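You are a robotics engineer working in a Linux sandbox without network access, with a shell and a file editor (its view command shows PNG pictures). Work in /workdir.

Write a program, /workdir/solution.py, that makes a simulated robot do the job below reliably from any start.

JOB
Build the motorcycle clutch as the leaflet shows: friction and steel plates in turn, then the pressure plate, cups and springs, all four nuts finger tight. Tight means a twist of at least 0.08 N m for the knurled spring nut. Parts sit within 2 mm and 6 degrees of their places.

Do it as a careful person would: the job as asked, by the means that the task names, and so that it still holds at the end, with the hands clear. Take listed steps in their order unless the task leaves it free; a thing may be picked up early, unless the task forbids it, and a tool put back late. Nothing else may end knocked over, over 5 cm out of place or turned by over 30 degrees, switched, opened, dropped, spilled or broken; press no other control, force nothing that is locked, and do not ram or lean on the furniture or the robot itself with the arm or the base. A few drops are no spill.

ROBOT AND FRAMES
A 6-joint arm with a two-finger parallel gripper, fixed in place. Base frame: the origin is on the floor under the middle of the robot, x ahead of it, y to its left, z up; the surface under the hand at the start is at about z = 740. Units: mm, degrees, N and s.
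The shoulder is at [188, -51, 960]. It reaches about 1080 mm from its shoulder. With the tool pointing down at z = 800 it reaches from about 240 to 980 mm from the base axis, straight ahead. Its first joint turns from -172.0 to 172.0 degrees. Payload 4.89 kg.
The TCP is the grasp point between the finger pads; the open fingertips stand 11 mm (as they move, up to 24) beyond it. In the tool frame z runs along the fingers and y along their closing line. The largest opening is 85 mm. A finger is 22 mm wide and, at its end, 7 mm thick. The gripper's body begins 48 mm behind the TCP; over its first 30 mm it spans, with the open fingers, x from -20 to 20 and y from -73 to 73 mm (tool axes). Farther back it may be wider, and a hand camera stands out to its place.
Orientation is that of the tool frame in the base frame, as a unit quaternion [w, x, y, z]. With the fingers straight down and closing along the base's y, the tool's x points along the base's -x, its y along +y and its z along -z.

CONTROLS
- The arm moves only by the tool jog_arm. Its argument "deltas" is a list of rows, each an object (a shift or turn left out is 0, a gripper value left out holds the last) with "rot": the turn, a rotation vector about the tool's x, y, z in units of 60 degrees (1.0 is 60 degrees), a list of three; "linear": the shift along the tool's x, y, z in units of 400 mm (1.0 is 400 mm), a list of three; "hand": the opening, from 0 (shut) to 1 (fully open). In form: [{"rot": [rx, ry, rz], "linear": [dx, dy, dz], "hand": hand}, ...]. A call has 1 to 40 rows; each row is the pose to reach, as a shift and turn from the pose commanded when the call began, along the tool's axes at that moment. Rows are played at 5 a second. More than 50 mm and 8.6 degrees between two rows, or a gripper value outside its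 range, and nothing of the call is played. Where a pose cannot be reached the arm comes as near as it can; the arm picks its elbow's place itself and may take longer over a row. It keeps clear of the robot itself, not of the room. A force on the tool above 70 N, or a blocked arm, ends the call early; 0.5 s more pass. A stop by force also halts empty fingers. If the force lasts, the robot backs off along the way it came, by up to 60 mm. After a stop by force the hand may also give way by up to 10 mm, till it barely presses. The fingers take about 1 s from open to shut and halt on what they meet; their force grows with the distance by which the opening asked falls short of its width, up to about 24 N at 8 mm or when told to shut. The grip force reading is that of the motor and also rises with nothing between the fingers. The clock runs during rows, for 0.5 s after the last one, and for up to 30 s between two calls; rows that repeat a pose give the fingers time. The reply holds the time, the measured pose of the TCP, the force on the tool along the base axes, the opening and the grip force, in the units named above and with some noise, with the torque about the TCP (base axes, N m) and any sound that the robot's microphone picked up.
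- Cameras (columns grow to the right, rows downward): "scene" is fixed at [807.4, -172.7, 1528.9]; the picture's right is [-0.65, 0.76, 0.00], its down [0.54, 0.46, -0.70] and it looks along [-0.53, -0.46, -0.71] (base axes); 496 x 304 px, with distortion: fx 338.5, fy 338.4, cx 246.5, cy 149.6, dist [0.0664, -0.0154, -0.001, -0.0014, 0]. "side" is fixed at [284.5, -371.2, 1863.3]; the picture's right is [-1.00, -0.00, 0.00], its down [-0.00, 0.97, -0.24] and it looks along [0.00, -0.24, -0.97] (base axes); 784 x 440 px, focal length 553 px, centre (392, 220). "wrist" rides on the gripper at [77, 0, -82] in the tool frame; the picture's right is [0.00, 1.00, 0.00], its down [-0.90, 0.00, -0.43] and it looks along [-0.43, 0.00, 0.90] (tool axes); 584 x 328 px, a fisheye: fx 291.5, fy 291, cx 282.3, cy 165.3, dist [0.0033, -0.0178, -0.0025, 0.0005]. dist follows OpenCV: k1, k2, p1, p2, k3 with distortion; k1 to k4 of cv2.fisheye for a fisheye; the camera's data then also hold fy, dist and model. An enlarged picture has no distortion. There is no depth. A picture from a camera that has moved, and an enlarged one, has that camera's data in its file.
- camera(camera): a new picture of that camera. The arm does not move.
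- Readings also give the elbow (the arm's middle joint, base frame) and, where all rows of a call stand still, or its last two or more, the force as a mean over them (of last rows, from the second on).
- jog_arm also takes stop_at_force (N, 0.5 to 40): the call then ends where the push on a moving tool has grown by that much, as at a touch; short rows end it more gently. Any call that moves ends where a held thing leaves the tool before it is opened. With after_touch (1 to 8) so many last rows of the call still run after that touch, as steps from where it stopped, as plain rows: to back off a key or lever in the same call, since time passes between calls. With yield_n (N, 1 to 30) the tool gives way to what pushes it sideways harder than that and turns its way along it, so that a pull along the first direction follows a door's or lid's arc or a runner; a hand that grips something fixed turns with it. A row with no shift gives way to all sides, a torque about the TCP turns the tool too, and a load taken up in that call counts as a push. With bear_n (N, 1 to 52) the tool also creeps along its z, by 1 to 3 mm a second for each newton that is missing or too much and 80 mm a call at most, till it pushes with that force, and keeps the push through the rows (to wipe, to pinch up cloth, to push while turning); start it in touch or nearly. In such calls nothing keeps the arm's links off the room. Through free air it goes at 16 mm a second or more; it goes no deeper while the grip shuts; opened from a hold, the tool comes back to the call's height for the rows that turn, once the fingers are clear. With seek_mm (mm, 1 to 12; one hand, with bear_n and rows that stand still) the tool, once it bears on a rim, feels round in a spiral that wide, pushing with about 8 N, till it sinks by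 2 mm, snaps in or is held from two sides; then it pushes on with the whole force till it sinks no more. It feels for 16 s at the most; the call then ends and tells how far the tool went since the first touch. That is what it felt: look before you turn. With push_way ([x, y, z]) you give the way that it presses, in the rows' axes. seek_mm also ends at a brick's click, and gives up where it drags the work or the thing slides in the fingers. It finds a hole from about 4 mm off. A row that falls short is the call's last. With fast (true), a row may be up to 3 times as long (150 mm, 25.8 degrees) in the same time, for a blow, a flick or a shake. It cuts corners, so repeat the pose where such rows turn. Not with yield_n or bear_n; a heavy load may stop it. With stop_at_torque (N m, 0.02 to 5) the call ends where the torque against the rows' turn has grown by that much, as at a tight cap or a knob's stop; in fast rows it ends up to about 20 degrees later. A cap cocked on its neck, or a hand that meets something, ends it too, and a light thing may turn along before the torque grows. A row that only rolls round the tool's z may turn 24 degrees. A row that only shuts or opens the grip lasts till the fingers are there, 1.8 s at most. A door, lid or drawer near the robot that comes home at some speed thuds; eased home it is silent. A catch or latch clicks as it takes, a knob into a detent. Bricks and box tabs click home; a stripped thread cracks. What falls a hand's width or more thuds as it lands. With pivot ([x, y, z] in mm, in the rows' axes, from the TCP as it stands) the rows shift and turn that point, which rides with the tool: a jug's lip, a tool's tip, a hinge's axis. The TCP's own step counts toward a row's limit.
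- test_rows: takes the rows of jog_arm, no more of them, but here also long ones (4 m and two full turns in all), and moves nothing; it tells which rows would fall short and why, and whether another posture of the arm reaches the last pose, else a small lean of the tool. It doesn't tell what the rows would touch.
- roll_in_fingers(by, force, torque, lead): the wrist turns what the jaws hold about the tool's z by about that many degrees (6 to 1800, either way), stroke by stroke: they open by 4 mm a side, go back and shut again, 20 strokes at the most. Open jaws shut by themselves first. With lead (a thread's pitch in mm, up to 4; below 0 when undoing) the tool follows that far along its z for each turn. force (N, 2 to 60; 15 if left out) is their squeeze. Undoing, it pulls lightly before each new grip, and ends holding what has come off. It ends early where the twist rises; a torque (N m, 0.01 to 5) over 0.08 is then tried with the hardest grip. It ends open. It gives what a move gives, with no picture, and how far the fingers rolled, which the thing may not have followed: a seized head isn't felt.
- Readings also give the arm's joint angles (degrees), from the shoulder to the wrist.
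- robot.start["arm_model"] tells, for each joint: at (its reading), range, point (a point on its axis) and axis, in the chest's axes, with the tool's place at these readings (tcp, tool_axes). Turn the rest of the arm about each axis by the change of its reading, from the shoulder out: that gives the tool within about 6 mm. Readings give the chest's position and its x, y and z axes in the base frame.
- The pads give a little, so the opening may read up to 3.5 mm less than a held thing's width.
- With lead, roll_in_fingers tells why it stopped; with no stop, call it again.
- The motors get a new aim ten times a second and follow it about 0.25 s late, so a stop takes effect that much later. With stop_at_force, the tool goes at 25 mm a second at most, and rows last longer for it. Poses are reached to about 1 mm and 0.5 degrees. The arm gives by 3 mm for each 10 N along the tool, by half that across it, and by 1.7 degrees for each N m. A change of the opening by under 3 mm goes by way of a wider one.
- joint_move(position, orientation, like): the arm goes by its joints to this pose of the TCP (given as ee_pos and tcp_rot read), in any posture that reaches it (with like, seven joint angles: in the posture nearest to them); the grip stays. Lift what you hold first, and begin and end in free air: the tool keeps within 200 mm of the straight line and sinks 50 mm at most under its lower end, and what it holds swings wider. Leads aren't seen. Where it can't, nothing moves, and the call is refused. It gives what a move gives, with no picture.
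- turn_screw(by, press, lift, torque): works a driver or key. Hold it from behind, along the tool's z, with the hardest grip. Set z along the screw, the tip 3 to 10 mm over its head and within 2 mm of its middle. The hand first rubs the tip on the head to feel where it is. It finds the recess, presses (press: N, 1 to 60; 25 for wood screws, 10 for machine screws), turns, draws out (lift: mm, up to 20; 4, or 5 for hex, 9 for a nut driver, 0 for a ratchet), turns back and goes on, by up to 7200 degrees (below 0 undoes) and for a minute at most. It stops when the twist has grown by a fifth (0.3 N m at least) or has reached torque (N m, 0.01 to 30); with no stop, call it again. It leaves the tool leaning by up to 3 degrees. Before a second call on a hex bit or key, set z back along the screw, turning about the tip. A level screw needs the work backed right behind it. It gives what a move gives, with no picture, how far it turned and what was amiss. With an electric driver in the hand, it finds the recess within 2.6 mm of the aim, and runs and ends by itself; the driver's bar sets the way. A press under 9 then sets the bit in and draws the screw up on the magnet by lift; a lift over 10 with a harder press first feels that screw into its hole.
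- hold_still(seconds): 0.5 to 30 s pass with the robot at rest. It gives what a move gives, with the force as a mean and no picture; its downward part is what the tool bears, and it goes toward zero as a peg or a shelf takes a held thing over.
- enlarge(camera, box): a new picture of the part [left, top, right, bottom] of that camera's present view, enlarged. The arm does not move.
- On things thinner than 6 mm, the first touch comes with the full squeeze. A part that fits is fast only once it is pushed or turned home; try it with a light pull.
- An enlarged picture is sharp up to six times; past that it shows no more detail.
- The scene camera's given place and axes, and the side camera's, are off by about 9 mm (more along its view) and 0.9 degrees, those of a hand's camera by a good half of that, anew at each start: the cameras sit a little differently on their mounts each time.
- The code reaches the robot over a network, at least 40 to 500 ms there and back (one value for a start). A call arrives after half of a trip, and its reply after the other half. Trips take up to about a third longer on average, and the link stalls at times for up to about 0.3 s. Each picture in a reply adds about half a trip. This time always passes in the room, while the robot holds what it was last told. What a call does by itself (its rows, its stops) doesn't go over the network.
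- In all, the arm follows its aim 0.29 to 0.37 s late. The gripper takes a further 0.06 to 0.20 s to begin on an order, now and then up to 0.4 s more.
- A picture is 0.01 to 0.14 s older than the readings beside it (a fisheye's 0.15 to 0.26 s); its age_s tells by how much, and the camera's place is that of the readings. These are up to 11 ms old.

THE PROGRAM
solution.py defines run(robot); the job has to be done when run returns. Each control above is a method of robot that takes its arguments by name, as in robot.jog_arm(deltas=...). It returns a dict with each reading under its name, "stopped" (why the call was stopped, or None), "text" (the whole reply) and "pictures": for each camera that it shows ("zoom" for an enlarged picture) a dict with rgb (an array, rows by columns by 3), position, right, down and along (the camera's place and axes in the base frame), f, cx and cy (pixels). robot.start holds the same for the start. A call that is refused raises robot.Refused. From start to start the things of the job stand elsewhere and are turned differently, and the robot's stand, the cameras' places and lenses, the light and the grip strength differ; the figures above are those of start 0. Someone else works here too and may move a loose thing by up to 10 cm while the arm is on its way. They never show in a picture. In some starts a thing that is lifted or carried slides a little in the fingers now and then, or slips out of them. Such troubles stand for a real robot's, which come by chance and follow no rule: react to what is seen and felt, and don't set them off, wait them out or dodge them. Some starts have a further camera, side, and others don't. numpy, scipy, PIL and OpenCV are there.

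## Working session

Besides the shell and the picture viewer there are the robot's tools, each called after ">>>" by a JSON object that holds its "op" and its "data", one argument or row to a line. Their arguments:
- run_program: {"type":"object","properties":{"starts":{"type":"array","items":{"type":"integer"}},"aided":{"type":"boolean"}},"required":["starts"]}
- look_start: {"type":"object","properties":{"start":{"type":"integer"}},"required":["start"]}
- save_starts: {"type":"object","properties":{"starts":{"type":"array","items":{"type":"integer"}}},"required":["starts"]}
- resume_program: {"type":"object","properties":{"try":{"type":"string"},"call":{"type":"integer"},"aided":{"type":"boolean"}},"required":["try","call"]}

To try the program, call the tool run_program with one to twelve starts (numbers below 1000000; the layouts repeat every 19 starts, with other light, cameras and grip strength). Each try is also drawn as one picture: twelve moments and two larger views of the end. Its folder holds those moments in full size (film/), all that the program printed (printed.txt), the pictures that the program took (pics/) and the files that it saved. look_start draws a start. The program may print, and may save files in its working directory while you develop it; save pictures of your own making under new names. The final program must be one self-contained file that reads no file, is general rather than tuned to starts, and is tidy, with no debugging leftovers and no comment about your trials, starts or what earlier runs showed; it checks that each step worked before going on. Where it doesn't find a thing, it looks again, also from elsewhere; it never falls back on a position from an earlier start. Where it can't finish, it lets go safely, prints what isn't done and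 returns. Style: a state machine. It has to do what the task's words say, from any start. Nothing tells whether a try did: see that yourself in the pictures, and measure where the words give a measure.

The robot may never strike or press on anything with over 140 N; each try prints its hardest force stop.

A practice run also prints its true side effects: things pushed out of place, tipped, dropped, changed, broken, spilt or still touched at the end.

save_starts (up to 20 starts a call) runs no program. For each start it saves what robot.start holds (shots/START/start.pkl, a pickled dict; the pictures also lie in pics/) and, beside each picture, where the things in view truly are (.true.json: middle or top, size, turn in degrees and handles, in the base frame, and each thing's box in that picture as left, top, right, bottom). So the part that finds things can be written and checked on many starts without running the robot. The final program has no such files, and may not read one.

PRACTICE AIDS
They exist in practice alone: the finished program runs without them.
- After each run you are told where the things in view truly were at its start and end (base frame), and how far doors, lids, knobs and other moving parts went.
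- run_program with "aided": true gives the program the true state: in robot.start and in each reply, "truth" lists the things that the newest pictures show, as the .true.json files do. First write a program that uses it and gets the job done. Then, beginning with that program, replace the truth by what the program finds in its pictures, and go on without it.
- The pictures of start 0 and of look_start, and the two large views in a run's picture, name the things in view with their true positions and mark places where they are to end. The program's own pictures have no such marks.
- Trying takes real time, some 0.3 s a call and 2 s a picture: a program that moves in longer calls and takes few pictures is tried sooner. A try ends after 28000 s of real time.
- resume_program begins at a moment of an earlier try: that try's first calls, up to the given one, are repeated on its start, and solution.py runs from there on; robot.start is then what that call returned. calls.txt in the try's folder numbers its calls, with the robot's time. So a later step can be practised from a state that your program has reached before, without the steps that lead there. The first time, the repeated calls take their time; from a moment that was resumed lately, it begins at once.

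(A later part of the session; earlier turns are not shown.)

```bash
cd /workdir; cat src/60_bench.py src/62_fallen.py
```

```text
# ---------------------------------------------------------------- the bench and what is in the way

LEAFLET_SLOPE, LEAFLET_HEIGHT = 62.0, 280.0
PLAIN, MAY_HIDE, ALIKE = 0, 1, 2


def basket_shell():
    ticks = np.linspace(-BASE_HALF, BASE_HALF, 51)
    base = np.array([(x, y, BASE_Z) for x in ticks for y in ticks if np.hypot(x, y) > GEAR_R - 2])
    bolts = copies(ring_points(0, 7, BASE_Z + 6) + [88, 0, 0], 4, 45)
    studs = copies(tube_points(3.0, WALL_Z, STUD_Z) + [STUD_CIRCLE, 0, 0], 4, 45)
    return np.vstack([base, bolts, studs, tube_points(GEAR_R, 15, GEAR_Z, 4.0), ring_points(72, GEAR_R, GEAR_Z, 3.0),
                      tube_points(WALL_OUT, 34, WALL_Z, 5.0), ring_points(WALL_IN, WALL_OUT, WALL_Z),
                      ring_points(HUB_IN, SPLINE_R, HUB_Z, 3.3)])


class Bench:
    """What is known of the bench. Its frame is the basket's, with y toward the robot."""

    def __init__(self, basket):
        self.shell = basket_shell()
        self.corners = box_corners(hand_boxes(MAX_OPENING, 0))
        self.loose, self.seated, self.gone, self.vacated, self.barren = [], [], [], [], []
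        self.rails = np.zeros((0, 3))
        self.place_basket(basket)

    def place_basket(self, basket):
        facing = bearing(basket[:3, 3]) + 90
        self.frame = pose(basket[:3, 3], rot_z(facing + wrap(yaw_of(basket) - facing, 90)))
        self.z = self.frame[2, 3]
        self.leaflet, self.leaflet_half = self.frame @ pose([0, -120, 0]), 420.0

    def at(self, x, y, z=0.0):
        return apply(self.frame, [x, y, z])

    def leaflet_gap(self, points):
        x, y, z = np.moveaxis(apply(inverse(self.leaflet), points), -1, 0)
        c, s, _ = heading(LEAFLET_SLOPE)
        return np.max([y * s + z * c, abs(x) - self.leaflet_half, z - LEAFLET_HEIGHT], 0)

    def open_at(self, point):
        """Whether a loose part can stand at this point of the bench."""
        return span(point, self.frame[:3, 3]) > GEAR_R and self.leaflet_gap([point[0], point[1], self.z]) > 0

    def untried(self, point):
        """Whether no close look at this point has been in vain."""
        return all(np.linalg.norm(point - other) > 10 for other in self.barren)

    def off_seat(self, point):
        """Whether a plate with its middle here is out of the pack."""
        return span(point, self.frame[:3, 3]) > 4 and self.leaflet_gap(point) > 0

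    def room(self, frames, load=()):
        """Per tool pose, how far the hand and its load stay above all that may stand on the bench."""
        points = placed(frames, np.vstack([self.corners, np.reshape(load, (-1, 3))]))
        distance = np.linalg.norm(points[..., :2] - self.frame[:2, 3], axis=-1)
        highest = max([part.middle[2] + part.kind.radius * np.sin(np.radians(tilt_of(part.frame)))
                       for part in self.loose], default=0.0)
        ceiling = np.maximum(self.z + np.clip(160 - 0.6 * distance, 50, 96), highest + 22)
        return np.minimum(points[..., 2] - ceiling, self.leaflet_gap(points) - 12).min(1)

    def raised(self, frame, load=()):
        """The tool pose, lifted till it is free to travel."""
        lifted = np.array([shifted(frame, rise * UP) for rise in range(0, 160, 3)])
        room = self.room(lifted, load)
        return lifted[np.argmax(np.minimum(room, 0.5))]

    def obstacles(self, near, reach, without=None):
        parts = [part for part in self.loose + self.seated if part is not without]
        points = np.vstack([apply(self.frame, self.shell), self.rails] + [part.shell for part in parts])
        distance = np.linalg.norm(points[:, :2] - near[:2], axis=1)
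        return points[distance < reach + np.maximum(0, points[:, 2] - near[2])]

    def gap(self, frame, boxes, points):
        """The least distance between the hand and these points or the leaflet."""
        local = apply(inverse(frame), points)
        local[:, 1] = abs(local[:, 1])
        least = self.leaflet_gap(apply(frame, box_corners(boxes))).min() - 4
        for low, high in boxes:
            beyond = np.maximum(low - local, local - high)
            close = beyond[beyond.max(1) < 8]
            if len(close):
                least = min(least, np.where(close.max(1) > 0, np.linalg.norm(np.maximum(close, 0), axis=1),
                                            close.max(1)).min())
        return min(least, 8.0)

    def hides(self, eye, points):
        """The share of the points that the basket hides from the eye."""
        rays = points[:, None] + (eye - points)[:, None] * np.linspace(0.01, 0.4, 30)[:, None]
        return float(self.within_clutch(rays, WALL_Z).any(1).mean())

    def within_clutch(self, points, top, skin=0.0):
        """Which points lie inside the gear, or inside the basket below that height."""
        x, y, z = np.moveaxis(apply(inverse(self.frame), points), -1, 0)
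        r, z = np.hypot(x, y) + skin, z + skin
        return (r < WALL_OUT) & (z < top) | (r < GEAR_R) & (z < GEAR_Z)

    def scenery(self, sought):
        """The known things as convex bodies, from back to front, each marked for a search for that part."""
        metal = ALIKE if sought.kind is CUP else MAY_HIDE
        bodies = [(tube_points(9, BASE_Z, BASE_Z + 7, 4) + 88 * heading(yaw), metal) for yaw in range(45, 360, 90)]
        bodies += [(tube_points(GEAR_R + 2, 13, GEAR_Z + 1, 15), metal), (tube_points(WALL_OUT + 2, 25, WALL_Z + 1, 15), metal)]
        if any(part.kind is PRESSURE for part in self.seated):
            bodies += [(ring_points(61, 61, LID_Z, 8), PLAIN), (tube_points(11.5, LID_Z, LID_Z + 12, 4), metal)]
            bodies += [(points + stud, metal) for stud in STUDS for points in (ring_points(12, 12, LID_Z, 4), tube_points(3.6, LID_Z, STUD_Z, 4))]
        bodies = [(apply(self.frame, points), mark) for points, mark in bodies]
        for part in sorted(self.loose + self.seated, key=lambda part: part.kind is sought.kind):
            if part is not sought and isinstance(part.kind, Round):
                for hull in part.kind.hulls:
                    points = apply(part.frame, hull * [1.08, 1.08, 1])
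                    if part in self.seated:
                        points[:, 2] = np.maximum(points[:, 2], self.z + LID_Z)
                    bodies.append((points, ALIKE if part.kind is sought.kind else MAY_HIDE))
        return bodies

    def note(self, view, found, spot, reach):
        """Takes in what a view shows, and forgets what it shows to be gone."""
        for part in list(self.loose):
            again = next((new for new in found if same_place(new, part)), None)
            if self.is_fallen(part):
                found = [new for new in found if new is not again]
            elif again is not None:
                if self.clarity(again) > 0.7 * self.clarity(part) or again.kind is not part.kind and again.score > part.score:
                    part.kind, part.frame, part.view, part.score = again.kind, again.frame, view, again.score
                part.last_seen = view
                found.remove(again)
            elif (span(part.middle, spot) < reach and view.sees(part.shell[::25]).all()
                  and self.hides(view.origin, part.shell[::25]) < 0.2 and not self.covering(part)
                  and sweep(view, part.kind, part.frame, np.zeros((1, 3)), 2.0)[0] < 0.1):
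                self.forget(part)
        knobs = [part for part in self.loose + found if part.kind is PRESSURE]
        self.loose = [part for part in self.loose + found if not isinstance(part.kind, Round)
                      or all(span(part.middle, knob.middle) > 16 for knob in knobs)]

    def is_fallen(self, part):
        """Whether it is a small part that is not known to stand upright on the bench."""
        return isinstance(part.kind, Round) and (part.doubtful or tilt_of(part.frame) > 3
                                                 or part.frame[2, 3] > self.z + MAT_Z + 1.5)

    def forget(self, part):
        self.loose.remove(part)
        if not part.doubtful:
            self.gone.append(part)

    def has_room_for(self, part):
        """Whether a plate can be where it seems: not inside the basket, nor where another one is."""
        inside = self.within_clutch(part.shell, FLOOR_Z, 3.0)
        return inside.mean() < 0.03 and not any(same_place(part, other) and abs(part.middle[2] - other.middle[2]) < 12
                                                for other in self.loose)

    @staticmethod
    def clarity(part):
        return part.score * part.view.pixels_per_mm(part.middle) if part.view else 0.0

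    def covering(self, part):
        """The loose parts that lie on this one."""
        if isinstance(part.kind, Round):
            return []
        own = part.shell
        return [other for other in self.loose if other is not part
                and span(other.middle, part.middle) < other.kind.radius + part.kind.radius
                and self.lies_on(other, own)]

    @staticmethod
    def lies_on(other, points):
        theirs = other.shell
        distance, nearest = cKDTree(points[:, :2]).query(theirs[:, :2], distance_upper_bound=2.0)
        over = np.isfinite(distance)
        return over.sum() > 2 and np.median(theirs[over, 2] - points[nearest[over], 2]) > 0.5


# ---------------------------------------------------------------- cups, springs and nuts in any stance

class Stencil(Chart):
    """A level chart: above 0 where a part's colour shows and nothing known explains it, below 0 where it does not."""

    def __init__(self, view, bench, sought, half, step):
        super().__init__(view, pose(sought.middle), half, step)
        self.kind, self.eye = sought.kind, view.origin
        self.canvas = np.full(self.x.shape, PLAIN, np.uint8)
        for points, mark in bench.scenery(sought):
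            self.paint(self.pixels(points), mark)
        self.points = apply(self.frame, np.stack([self.x, self.y, 0 * self.x], -1))
        blind = ~self.seen | (bench.leaflet_gap(self.points) < 2)
        grey = np.maximum(CUP.stands_out(*hues(self.rgb)) * (self.canvas == PLAIN), blind) > 0.5
        floor = cv2.morphologyEx(self.closed(grey, 3.0), cv2.MORPH_OPEN, np.ones((int(36 / step) | 1,) * 2))
        known = (floor == 0) & ~blind & (self.canvas != ALIKE)
        shown = cv2.morphologyEx(self.closed(self.kind.stands_out(*hues(self.rgb)) * known, 1.5),
                                 cv2.MORPH_OPEN, self.disc(1.0))
        self.values = (shown - 0.6 * (1 - shown) * (self.canvas == PLAIN)) * known

    def disc(self, radius):
        return (np.hypot(*self.grid(radius)) <= radius).astype(np.uint8)

    def closed(self, image, radius):
        return cv2.morphologyEx(image.astype(np.float32), cv2.MORPH_CLOSE, self.disc(radius))

    def pixels(self, points):
        ray, eye = points - self.eye, self.eye - self.frame[:3, 3]
        return (eye[:2] - ray[..., :2] * eye[2] / np.minimum(ray[..., 2:], -20)) / self.step + self.count

    def paint(self, pixels, mark):
        cv2.fillConvexPoly(self.canvas, cv2.convexHull((16 * pixels).astype(np.int32)), mark, shift=4)

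    def blobs(self):
        """Per pixel, the mean over a spot as large as the part."""
        spot = self.disc(self.kind.radius)
        return correlate(self.values, spot / spot.sum())

    def overlap(self, frames):
        """Per pose, the sum over the part's silhouette, as a share of its usual size."""
        sums = []
        for outlines in zip(*(self.pixels(placed(frames, hull)) for hull in self.kind.hulls)):
            self.canvas[:] = 0
            for outline in outlines:
                self.paint(outline, 1)
            sums.append(self.values[self.canvas > 0].sum())
        return np.array(sums) * self.step ** 2 / (2 * self.kind.radius * self.kind.height)


def upright_at(kind, middle):
    return pose(middle - kind.height / 2 * UP)


def lowest(kind, frame):
    return apply(frame, np.vstack(kind.hulls))[:, 2].min()


def grounded(kind, frame, floor):
    return shifted(frame, (floor - lowest(kind, frame)) * UP)


def nearest_stance(kind, frame):
    """The nearest pose, about the same middle, in which a small part rests on a level: standing or lying."""
    tilt = min((0.0, 82.0 if kind is CUP else 90.0, 180.0), key=lambda stance: abs(stance - tilt_of(frame)))
    rotation = turn((0.0 if kind.flips and tilt == 180 else tilt) * heading(bearing(frame[:3, 2]) + 90))
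    return pose(apply(frame, kind.height / 2 * UP), rotation) @ upright_at(kind, np.zeros(3))


def find_strays(view, bench, kind, spot, reach):
    """Where the view shows something of that kind's colour and size that is not yet known, clearest first."""
    stencil = Stencil(view, bench, Part(kind, pose(spot)), reach, 1.0)
    places = []
    for _, row, column in peaks(cv2.GaussianBlur(stencil.blobs(), (0, 0), 4), 0.12, 12):
        ray = stencil.points[row, column] - view.origin
        high, low = (view.origin + ray * (bench.z + height + 10 - view.origin[2]) / ray[2] for height in (LID_Z, 0))
        places.append(high if span(high, bench.at(0, 0)) < WALL_OUT else low)
    return places


def find_middle(views, bench, sought):
    """The point near the part's supposed place at which all the views show a blob of its colour."""
    ticks = np.arange(-26, 27, 2.0)
    points = np.stack(np.meshgrid(ticks, ticks, np.arange(6, 100, 2.0)), -1).reshape(len(ticks) ** 2, -1, 3)
    points += [*sought.middle[:2], bench.z]
    stencils = [Stencil(view, bench, sought, 70, 1.0) for view in views]
    score = np.mean([sample(stencil.blobs(), stencil.pixels(points), cv2.BORDER_CONSTANT) for stencil in stencils], 0)
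    score -= 0.004 * np.linalg.norm(points - sought.middle, axis=-1) + bench.within_clutch(points, LID_Z)
    return points.reshape(-1, 3)[np.argmax(score)]


def find_stance(views, bench, part):
    """Moves a small part to the pose that best fits its silhouette and edges in these views.

    Returns how well they bear it out.
    """
    kind, middle = part.kind, find_middle(views, bench, part)
    part.frame, foot = upright_at(kind, middle), upright_at(kind, np.zeros(3))
    stencils = [Stencil(view, bench, part, 28, 0.5) for view in views]

    def silhouette(frame, steps, _=0.0):
        frames = np.array([frame @ foot] * len(steps))
        frames[:, :3, :3] = turn(steps[:, 3:]) @ frame[:3, :3]
        frames[:, :3, 3] = frame[:3, 3] + steps[:, :3] + frames[:, :3, :3] @ foot[:3, 3]
        return np.mean([stencil.overlap(frames) for stencil in stencils], 0)

    def edges(frame, steps, scatter=0.5):
        steps = np.hstack([steps[:, :3] + np.cross(np.radians(steps[:, 3:]), frame[:3, :3] @ foot[:3, 3]), steps[:, 3:]])
        return np.mean([edge_support(view, kind, frame @ foot, steps, scatter) for view in views], 0)

    def both(frame, steps, scatter=0.5):
        return silhouette(frame, steps) + (0 if kind is SPRING else 2 * edges(frame, steps, scatter))

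    def ranked(support, frames):
        return sorted(frames, key=lambda frame: -support(frame, np.zeros((1, 6)))[0])

    starts = [pose(middle, turn(tilt * heading(yaw))) for tilt, yaws in kind.stances for yaw in yaws]
    rough = ranked(silhouette, [narrow(silhouette, start, [2.5] * 3 + [12] * 3, 4, 40) for start in starts])
    fine = ranked(both, [narrow(both, start, [1.5] * 3 + [6] * 3, 6, 80) for start in ranked(both, rough[:12])[:5]])
    best = narrow(both, fine[0], [0.7] * 3 + [3] * 3, 5, 150)
    part.frame = best @ pose(rotation=turn([180 * (kind.flips and tilt_of(best) > 90), 0, 0])) @ foot
    print('   stance', kind.name, desc(inverse(bench.frame) @ part.frame), 'low %.1f' % (lowest(kind, part.frame) - bench.z))
    stance = nearest_stance(kind, part.frame)
    if abs(tilt_of(stance) - tilt_of(part.frame)) < 7:
        part.frame = stance
    if lowest(kind, part.frame) < bench.z + 1.7:
        part.frame = grounded(kind, part.frame, bench.z)
    return silhouette(best, np.zeros((1, 6)))[0], edges(best, np.zeros((1, 6)))[0]
```

```bash
cd /workdir; cat src/63_grips.py src/65_places.py src/70_arm.py
```

```text
# ---------------------------------------------------------------- grips

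LEANS = (0, 10, -10, 20, -20, 28, -28, 35, -35, 40, -40, 45, -45, 50, -50, 55, -55)
LEANING = np.array([pose(rotation=tool_down(0, lean)) for lean in LEANS])
RELEASE_SLACK = 4.0


def pinch(lean, sink, width, aside=0.0):
    """The tool's pose in a contact frame, with the fingers' lowest corner `sink` below the contact."""
    rotation, sign, angle = tool_down(0, lean), 1 if lean >= 0 else -1, np.radians(abs(lean))
    low = -sink * np.tan(angle)
    high = min(sink / max(np.tan(angle), 1e-6), 2 * FINGER_HALF / np.cos(angle) + low)
    corner = [sign * (low + high) / 2 + aside, 0, -sink]
    return pose(corner - rotation @ [-sign * FINGER_HALF, 0, tip_length(width)], rotation)


class Grip:
    """A way to hold a part: the tool's pose in the part's frame and the opening to come with.

    Only a square grip serves for putting the part in. A low one is taken with the fingertips on the bench.
    """

    def __init__(self, tool, width, square, low=False):
        self.tool, self.width, self.opening = tool, width, width
        self.square, self.low = square, low


@functools.lru_cache
def hand_depths(width):
    """Per lean, how far the opened hand reaches below the TCP."""
    return -placed(LEANING, box_corners(hand_boxes(width + 2 * RELEASE_SLACK, width)))[..., 2].min(1)


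def ways_to_rest(kind, held, width):
    """Per lean of the tool: the cost of putting a small part down so, and its pose over the origin.

    The more grips it then still takes to put it in, the dearer.
    """
    frames = LEANING @ held
    bottoms = placed(frames, np.vstack(kind.hulls))[..., 2].min(1)
    drops = np.maximum(0, hand_depths(width) + bottoms + 1.2)
    tilts = np.degrees(np.arccos(np.clip(abs(frames[:, 2, 2]) if kind.flips else frames[:, 2, 2], -1, 1)))
    costs = np.interp(tilts, *zip(*kind.rest_costs)) + np.square(LEANS) / 60 + 4 * drops ** 2
    frames[:, :2, 3] = -frames[:, :2, 2] * kind.height / 2
    frames[:, 2, 3] += drops - bottoms
    return costs, frames


def holds_on(part):
    """(cost, level contact frame, width) for a small part in any stance: across its axis or end to end."""
    kind, axis, tilt = part.kind, part.frame[:3, 2], tilt_of(part.frame)
    for yaw in (bearing(axis) if tilt > 3 else 0) + np.arange(0, 360, kind.period):
        askew = np.degrees(np.arcsin(min(1, abs(heading(yaw + 90) @ axis))))
        if askew < 16:
            for height, width in kind.holds(tilt):
                yield 4 * askew * (tilt > 3), pose(apply(part.frame, height * UP), rot_z(yaw)), width
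        elif askew > 76:
            yield 40, pose(part.middle, rot_z(yaw)), kind.height


def grips_on(part):
    """All grips on the part, each with a cost."""
    kind, small, upright = part.kind, isinstance(part.kind, Round), tilt_of(part.frame) < 3
    holds = ([(cost, inverse(part.frame) @ contact, width) for cost, contact, width in holds_on(part)] if small
             else [(0, contact, kind.width) for contact in kind.contacts()])
    asides = (0, 4, -4, 7, -7) if small else (0,)
    for lean, (rank, sink), aside in itertools.product(LEANS, enumerate(kind.sinks), asides):
        square, low = not lean and not aside and (upright or not small), not small and sink < 3 and sink < kind.height / 2
        if lean and (aside or low) or square and small and rank:
            continue
        cost = 12 * rank + 150 * low + (0 if square else 70 + abs(lean) / 3 + lean ** 2 / 60 + 3 * abs(aside))
        sink += kind.lean_sink * min(1, abs(lean) / 28)
        pinches = {width: pinch(lean, sink, width, aside) for width in {hold[2] for hold in holds}}
        for extra, contact, width in holds:
            grip = Grip(contact @ pinches[width], width, square, low)
            if small and not upright:
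                extra += ways_to_rest(kind, inverse(grip.tool), width)[0].min()
            yield cost + extra, grip


def hand_gap(bench, frame, boxes, points):
    """The hand's least gap to the points, at this pose and on its way down to it."""
    return min(bench.gap(shifted(frame, rise * UP), boxes, points) for rise in (0, 12, 30))


def plan_grip(bench, part, tool, serves=lambda grip: True, dearest=1500.0):
    """The cheapest grip that the arm reaches, that touches nothing else and that `serves`.

    After failures on this part, chance has a say, so that other grips get their turn.
    """
    costs, grips = zip(*grips_on(part))
    frames = np.array([part.frame @ grip.tool for grip in grips])
    reach = np.minimum(reach_margin(frames), reach_margin(pose(45 * UP) @ frames))
    costs = np.where((reach < -1) | (frames[:, 2, 2] > -0.55) | (np.array(costs) > dearest), np.inf, costs)
    costs += 2 * np.maximum(0, 6 - reach) + 0.5 * travel_cost(arm_coordinates(frames), arm_coordinates(tool))
    costs += np.random.default_rng(part.failures).uniform(0, 30 * max(0, part.failures - 1), len(costs))
    floor = bench.z + (MAT_Z if part.underside() > bench.z + 2 else 0)
    points = bench.obstacles(part.middle, 130 + part.kind.radius, part)
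    best = (np.inf, None)
    for k in np.argsort(costs):
        grip, frame = grips[k], frames[k]
        if costs[k] >= best[0]:
            break
        for slack in (2.5, 4.0, 6.0):
            boxes = hand_boxes(grip.width + 2 * slack, grip.width)
            if apply(frame, box_corners(boxes))[:, 2].min() < floor + (-2.0 if grip.low else 0.3):
                break
            gap = hand_gap(bench, shifted(frame, 1.5 * grip.low * UP), boxes, points)
            cost = costs[k] + 1.5 * (6 - slack) ** 2 + 2 * max(0, 5 - gap) ** 2
            if gap < 0.8:
                break
            if cost < best[0] and (best[1] is grip or serves(grip)):
                grip.opening = grip.width + 2 * slack
                best = (cost, grip)
    return best[1]


# ---------------------------------------------------------------- where parts go

STEPS = [FRICTION, STEEL] * 3 + [FRICTION, PRESSURE] + [CUP] * 4 + [SPRING] * 4 + [NUT] * 4
STUDS = copies(np.array([[STUD_CIRCLE, 0.0, 0.0]]), 4, 45)
PACK_Z = FLOOR_Z + sum(kind.height for kind in STEPS[:7])
LID_Z = PACK_Z + PRESSURE.disc
SEAT_Z = {PRESSURE: PACK_Z, CUP: LID_Z - 18.4, SPRING: LID_Z - 16.7, NUT: STUD_Z - 1.0}
LEDGE_Z = {FRICTION: WALL_Z, STEEL: WALL_Z, PRESSURE: LID_Z - 1.0, CUP: LID_Z, SPRING: LID_Z + 1.7, NUT: 0.0}
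ENTRY_Z = {PRESSURE: WALL_Z + 3, CUP: STUD_Z + 2, SPRING: STUD_Z + 2, NUT: STUD_Z + 3}
HOVER_Z = {PRESSURE: PACK_Z + 1.5, CUP: LID_Z + 1.0, SPRING: LID_Z + 2.0}
NUT_TRAVEL = 5.3


def turns_of(kind, places):
    """The places, each in all the turns that look alike, as options that cost nothing."""
    return [(0.0, place @ pose(rotation=rot_z(angle))) for place in places for angle in np.arange(0, 360, kind.period)]


def seats_for(bench, kind):
    """The places in the clutch that are open to the next part of this kind."""
    if isinstance(kind, Plate):
        return [bench.frame @ pose([0, 0, FLOOR_Z + sum(part.kind.height for part in bench.seated)])]
    if kind is PRESSURE:
        return [bench.frame @ pose(SEAT_Z[kind] * UP)]
    seats = [bench.frame @ pose(stud + SEAT_Z[kind] * UP) for stud in STUDS]
    if kind is CUP:
        holes = apply(bench.seated[STEPS.index(PRESSURE)].frame, STUDS)
        seats = [shifted(seat, (min(holes, key=lambda hole: span(hole, seat[:3, 3])) - seat[:3, 3]) * [0.6, 0.6, 0])
                 for seat in seats]
    if kind is SPRING:
        cups = [part.middle for part in bench.seated if part.kind is CUP]
        seats = [shifted(seat, (min(cups, key=lambda cup: span(cup, seat[:3, 3])) - seat[:3, 3]) * [0.8, 0.8, 0])
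                 for seat in seats]
    return [seat for seat in seats
            if not any(part.kind is kind and span(part.middle, seat[:3, 3]) < 10 for part in bench.seated)]


def elbow_room(bench, part, spot):
    """How far from the other loose parts this one would be at that spot."""
    return min([span(spot, other.middle) - other.kind.radius for other in bench.loose if other is not part],
               default=np.inf) - part.kind.radius


def resting_options(bench, part, held, width):
    """(cost, pose) for putting a part down on a free piece of the bench, to take it again with a better grip."""
    if not isinstance(part.kind, Round):
        return turns_of(part.kind, [place for place in bench.vacated if elbow_room(bench, part, place[:3, 3]) > 12])
    spots = sorted((bench.at(x, y) for x in range(-60, 61, 20) for y in range(125, 226, 20)),
                   key=lambda spot: -min(40, elbow_room(bench, part, spot)) + 0.05 * span(spot, bench.at(0, 160)))[:6]
    spots += [spot for spot in (bench.at(x, y, MAT_Z) for x in (-275, 275) for y in (20, 100, 180))
              if np.linalg.norm(bench.rails - spot, axis=1).min(initial=np.inf) > 35]
    gaps = [elbow_room(bench, part, spot) for spot in spots]
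    ways = sorted(zip(*ways_to_rest(part.kind, held, width)), key=lambda way: way[0])
    return [(cost + 3 * max(0, 25 - gap), pose(spot, rot_z(yaw)) @ frame) for cost, frame in ways[:4] if cost < 1000
            for spot, gap in zip(spots, gaps) if gap > 8 for yaw in range(0, 360, 20)]


def leads_on(bench, kind, place, tool):
    """Whether a part put down there can be taken with a grip that brings it nearer to going in."""
    if isinstance(kind, Round):
        place = grounded(kind, nearest_stance(kind, place), lowest(kind, place))
    tilt = tilt_of(place)
    if tilt < 3:
        return plan_grip(bench, Part(kind, place), tool, lambda grip: grip.square, 69) is not None
    return plan_grip(bench, Part(kind, place), tool, dearest=290 if tilt < 135 else 590) is not None


def plan_release(bench, options, held, width, tool, ledge):
    """Yields places, each with the tool's pose for letting go there of a part that sits at `held`, best first.

    The fingertips stay above the ledge, and the part slides the rest of the way.
    """
    if not options:
        return
    costs, places = map(np.array, zip(*options))
    frames = places @ inverse(held)
    boxes = hand_boxes(width + 2 * RELEASE_SLACK, width)
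    drops = np.maximum(0, ledge + 1.2 - placed(frames, box_corners(boxes))[..., 2].min(1))
    frames[:, 2, 3] += drops
    reach = np.minimum(reach_margin(frames), reach_margin(pose(60 * UP) @ frames))
    costs += travel_cost(arm_coordinates(frames), arm_coordinates(tool)) + 0.5 * np.maximum(0, 30 - reach) + 3 * drops
    queue = sorted((costs[k], False, k) for k in np.nonzero((reach >= 0) & (frames[:, 2, 2] < -0.55))[0])
    while queue:
        cost, checked, k = heapq.heappop(queue)
        if checked:
            yield places[k], frames[k]
            continue
        points = bench.obstacles(places[k][:3, 3], 130)
        gap = hand_gap(bench, frames[k], boxes, points[points[:, 2] > ledge + 0.5])
        if gap > 1.0:
            heapq.heappush(queue, (cost + 2 * max(0, 5 - gap) ** 2, True, k))


def first_that_leads_on(bench, kind, plans):
    """The first of these plans after which the work can go on; failing that, the very first."""
    tried = []
    for place, tool in itertools.islice(plans, 200):
        if len(tried) < 12 and not any(span(place[:3, 3], other[:3, 3]) < 25 and place[:3, 2] @ other[:3, 2] > 0.8
                                       for other, _ in tried):
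            if leads_on(bench, kind, place, tool):
                return place, tool
            tried.append((place, tool))
    return tried[0] if tried else None


# ---------------------------------------------------------------- the arm

ROW_MM, ROW_DEGREES, ROWS_PER_CALL = 42.0, 8.0, 40
STIFFNESS = 3.3


def steps_between(a, b, row_mm=ROW_MM):
    """How many rows the way from a to b takes."""
    return max(np.linalg.norm(b[:3, 3] - a[:3, 3]) / row_mm,
               np.linalg.norm(turn_vector(a[:3, :3].T @ b[:3, :3])) / ROW_DEGREES)


def straight(a, b, row_mm=ROW_MM):
    count = max(1, int(np.ceil(steps_between(a, b, row_mm))))
    return [between(a, b, k / count) for k in range(1, count + 1)]


def travel_cost(a, b):
    """Roughly the rows needed between poses given as arm coordinates."""
    return np.linalg.norm((a - b) / [3.0, ROW_MM, ROW_MM, ROW_DEGREES, ROW_DEGREES, ROW_DEGREES], axis=-1)


def through(stations):
    """Poses, one for each row, on straight lines through the given arm coordinates."""
    legs = [np.linspace(a, b, 2 + int(4 * travel_cost(a, b)))[1:] for a, b in zip(stations, stations[1:])]
    frames = frames_from(np.vstack([stations[0]] + legs))
    shift = np.linalg.norm(np.diff(frames[:, :3, 3], axis=0), axis=1)
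    cosine = (np.einsum('nij,nij->n', frames[:-1, :3, :3], frames[1:, :3, :3]) - 1) / 2
    turned = np.degrees(np.arccos(np.clip(cosine, -1, 1)))
    rows = np.r_[0, np.cumsum(np.maximum(shift / ROW_MM, turned / ROW_DEGREES))]
    ends = np.cumsum([0] + [len(leg) for leg in legs])
    marks = np.concatenate([np.linspace(rows[a], rows[b], 1 + int(np.ceil(rows[b] - rows[a] - 1e-3)))[1:]
                            for a, b in zip(ends, ends[1:])])
    coordinates = np.vstack([stations[0]] + legs)
    return frames_from(np.stack([np.interp(np.r_[0, marks], rows, column) for column in coordinates.T], 1))


def plan_route(start, goal, room):
    """Rows from start to goal within the arm's reach; `room` tells each pose's room to spare."""
    a, b = arm_coordinates([start, goal])
    random = np.random.default_rng(0)
    plans = [np.array([a, b])]
    for out, pitch, rise, first, last in [(0, 0, rise, 0, 1) for rise in (0, 30, 70, 120, 190)] + list(
            random.uniform([-100, -35, 0, -0.4, 0.6], [280, 10, 190, 0.4, 1.4], (600, 5))):
        stations = a + (b - a) * np.clip([0, first, random.uniform(first, last), last, 1], 0, 1)[:, None]
        stations[2] += [0, out, 0, pitch, 0, 0]
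        stations[1:4, 2] = np.maximum(stations[1:4, 2], min(a[2], b[2]) + rise)
        plans.append(stations)
    least_reach = min(0.0, reach_margin([start, goal]).min() - 1.5)
    least_room = min(0.0, room(np.array([start, goal])).min() - 1.5)
    for stations in sorted(plans, key=lambda plan: travel_cost(plan[1:], plan[:-1]).sum()):
        frames = through(stations)
        if reach_margin(frames).min() >= least_reach and room(frames).min() >= least_room:
            return list(frames[1:]) or [goal]
    return None


class Arm:
    """The robot's controls in terms of poses in the base frame."""

    def __init__(self, robot):
        self.robot = robot
        self._read(robot.start)
        self.aim, self.opening = self.tool, min(self.width, MAX_OPENING)
        self.lens = robot.start['pictures']['wrist']
        self.mounts = [inverse(self.tool) @ camera_frame(self.lens)]
        self.mount_error, self.tint = np.eye(4), np.ones(3)

    def _read(self, reply):
        w, x, y, z = reply['tcp_rot']
        self.tool = pose(reply['ee_pos'], Rotation.from_quat([x, y, z, w]).as_matrix())
        self.width = reply['grip_width']
        self.force = np.array(reply['contact_force'], float)
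        self.reply = reply

    @property
    def mount(self):
        """The hand camera's given pose in the tool frame."""
        mounts = np.array(self.mounts)
        return pose(np.median(mounts[:, :3, 3], 0), Rotation.from_matrix(mounts[:, :3, :3]).mean().as_matrix())

    def _call(self, control, **arguments):
        try:
            self._read(control(**arguments))
        except self.robot.Refused as refusal:
            self._read(self.robot.hold_still(seconds=0.5))
            self.aim = self.tool
            raise Trouble(f'the robot refused a move: {refusal}')

    def play(self, frames, opening=None, **options):
        """Plays the poses as rows; False if something ended them early."""
        self.opening = self.opening if opening is None else float(np.clip(opening, 0, MAX_OPENING))
        frames = list(frames)
        while frames:
            rows, back = [], inverse(self.aim)
            for frame in frames[:ROWS_PER_CALL]:
                step = back @ frame
                rotation = turn_vector(step[:3, :3])
                if np.linalg.norm(rotation) > 165:
                    break
                rows.append({'linear': (step[:3, 3] / 400).tolist(), 'rot': (rotation / 60).tolist(),
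                             'hand': self.opening / MAX_OPENING})
            self._call(self.robot.jog_arm, deltas=rows, **options)
            self.aim, frames = frames[len(rows) - 1], frames[len(rows):]
            if self.reply['stopped'] or 'out of reach' in self.reply['text']:
                self.aim = self.tool
                return False
        return True

    def move(self, goal, opening=None, rest=0, row_mm=ROW_MM, **options):
        return self.play(straight(self.aim, goal, row_mm) + [goal] * rest, opening, **options)

    def settle(self, goal, tolerance, least=0, point=(0.0, 0.0, 0.0), degrees=0.6):
        """Brings a point that rides with the tool close to where the goal has it.

        The arm stops a little differently each time, so it comes again and again,
        `least` times or more, and aims off by its mean error.
        """
        point, errors = pose(point), []
        for attempt in range(30):
            errors.append(step_between(self.aim @ point, self.tool @ point))
            miss = step_between(goal @ point, self.tool @ point)
            size = max(np.hypot(*miss[:2]) / tolerance, abs(miss[2]) / 0.8, np.linalg.norm(miss[3:]) / degrees)
            if attempt >= least and size < 1 + attempt / 25:
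                return
            aim = nudged(goal @ point, -np.mean(errors, 0)) @ inverse(point)
            if not self.play([shifted(aim, 2 * UP), aim, aim]):
                raise Trouble('the arm cannot settle')

    def sink(self, depth, slack, row_mm=1.5):
        """Goes straight down; where something holds the tool up, it feels for a way past.

        True if it came within `slack` of that depth.
        """
        line, end = self.aim, self.tool[2, 3] - depth
        for attempt in range(7):
            goal = shifted(line, (attempt > 0) * 0.6 * heading(137.0 * attempt) - depth * UP)
            top = shifted(goal, (self.aim[2, 3] + (attempt > 0) - goal[2, 3]) * UP)
            self.play([top] + straight(top, goal, row_mm) + [goal], stop_at_force=5)
            if self.tool[2, 3] < end + slack:
                return True
        return False

    def ease(self):
        """Rises till the tool no longer presses down."""
        for _ in range(3):
            if self.force[2] < 2:
                return
            self.move(shifted(self.aim, self.force[2] / STIFFNESS * UP), rest=2)

    def set_fingers(self, opening):
        self.play([self.aim] * 3, opening)

    def rub(self, radius, force):
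        """Rubs round in small circles, pressing down lightly."""
        self.play([self.aim] * 8 + [shifted(self.aim, radius * min(1, k / 12) * heading(45 * k)) for k in range(30)],
                  bear_n=force)
        self.aim = self.tool

    def roll(self, by, force, torque, lead):
        self._call(self.robot.roll_in_fingers, by=by, force=force, torque=torque, lead=lead)
        self.aim, self.opening = self.tool, self.width

    def picture(self, point, radius):
        """An enlarged hand-camera view of the ball of that radius round a point."""
        local = apply(inverse(self.tool @ self.mount @ self.mount_error), point)
        height, width = self.lens['rgb'].shape[:2]
        half = np.clip(self.lens['f'] * np.arctan2(radius, np.linalg.norm(local)), 30, height / 2)
        middle = np.clip(lens_project(self.lens, local), half, [width - half, height - half])
        aside = np.sqrt(max(self.lens['f'] ** 2 - (abs(middle[1] - self.lens['cy']) + half) ** 2, half ** 2)) - half
        middle[0] = np.clip(middle[0], self.lens['cx'] - aside, self.lens['cx'] + aside)
        box = [int(round(value)) for value in (*(middle - half), *(middle + half))]
        picture = self.robot.enlarge(camera='wrist', box=box)['pictures']['zoom']
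        self.mounts = self.mounts[-14:] + [inverse(self.tool) @ camera_frame(picture)]
        return View(picture, self.mount_error, camera_frame(picture) @ inverse(self.mount),
                    self.width, self.tint)

    def viewpoints(self, point, distance, rotations, above=11.0, aside=0.0):
        """Tool poses with these axes from which the hand camera sees the point so many degrees off its axis."""
        seen_at = apply(self.mount @ self.mount_error, distance * turn([above, aside, 0])[:, 2])
        return np.array([pose(point - rotation @ seen_at, rotation) for rotation in rotations])
```

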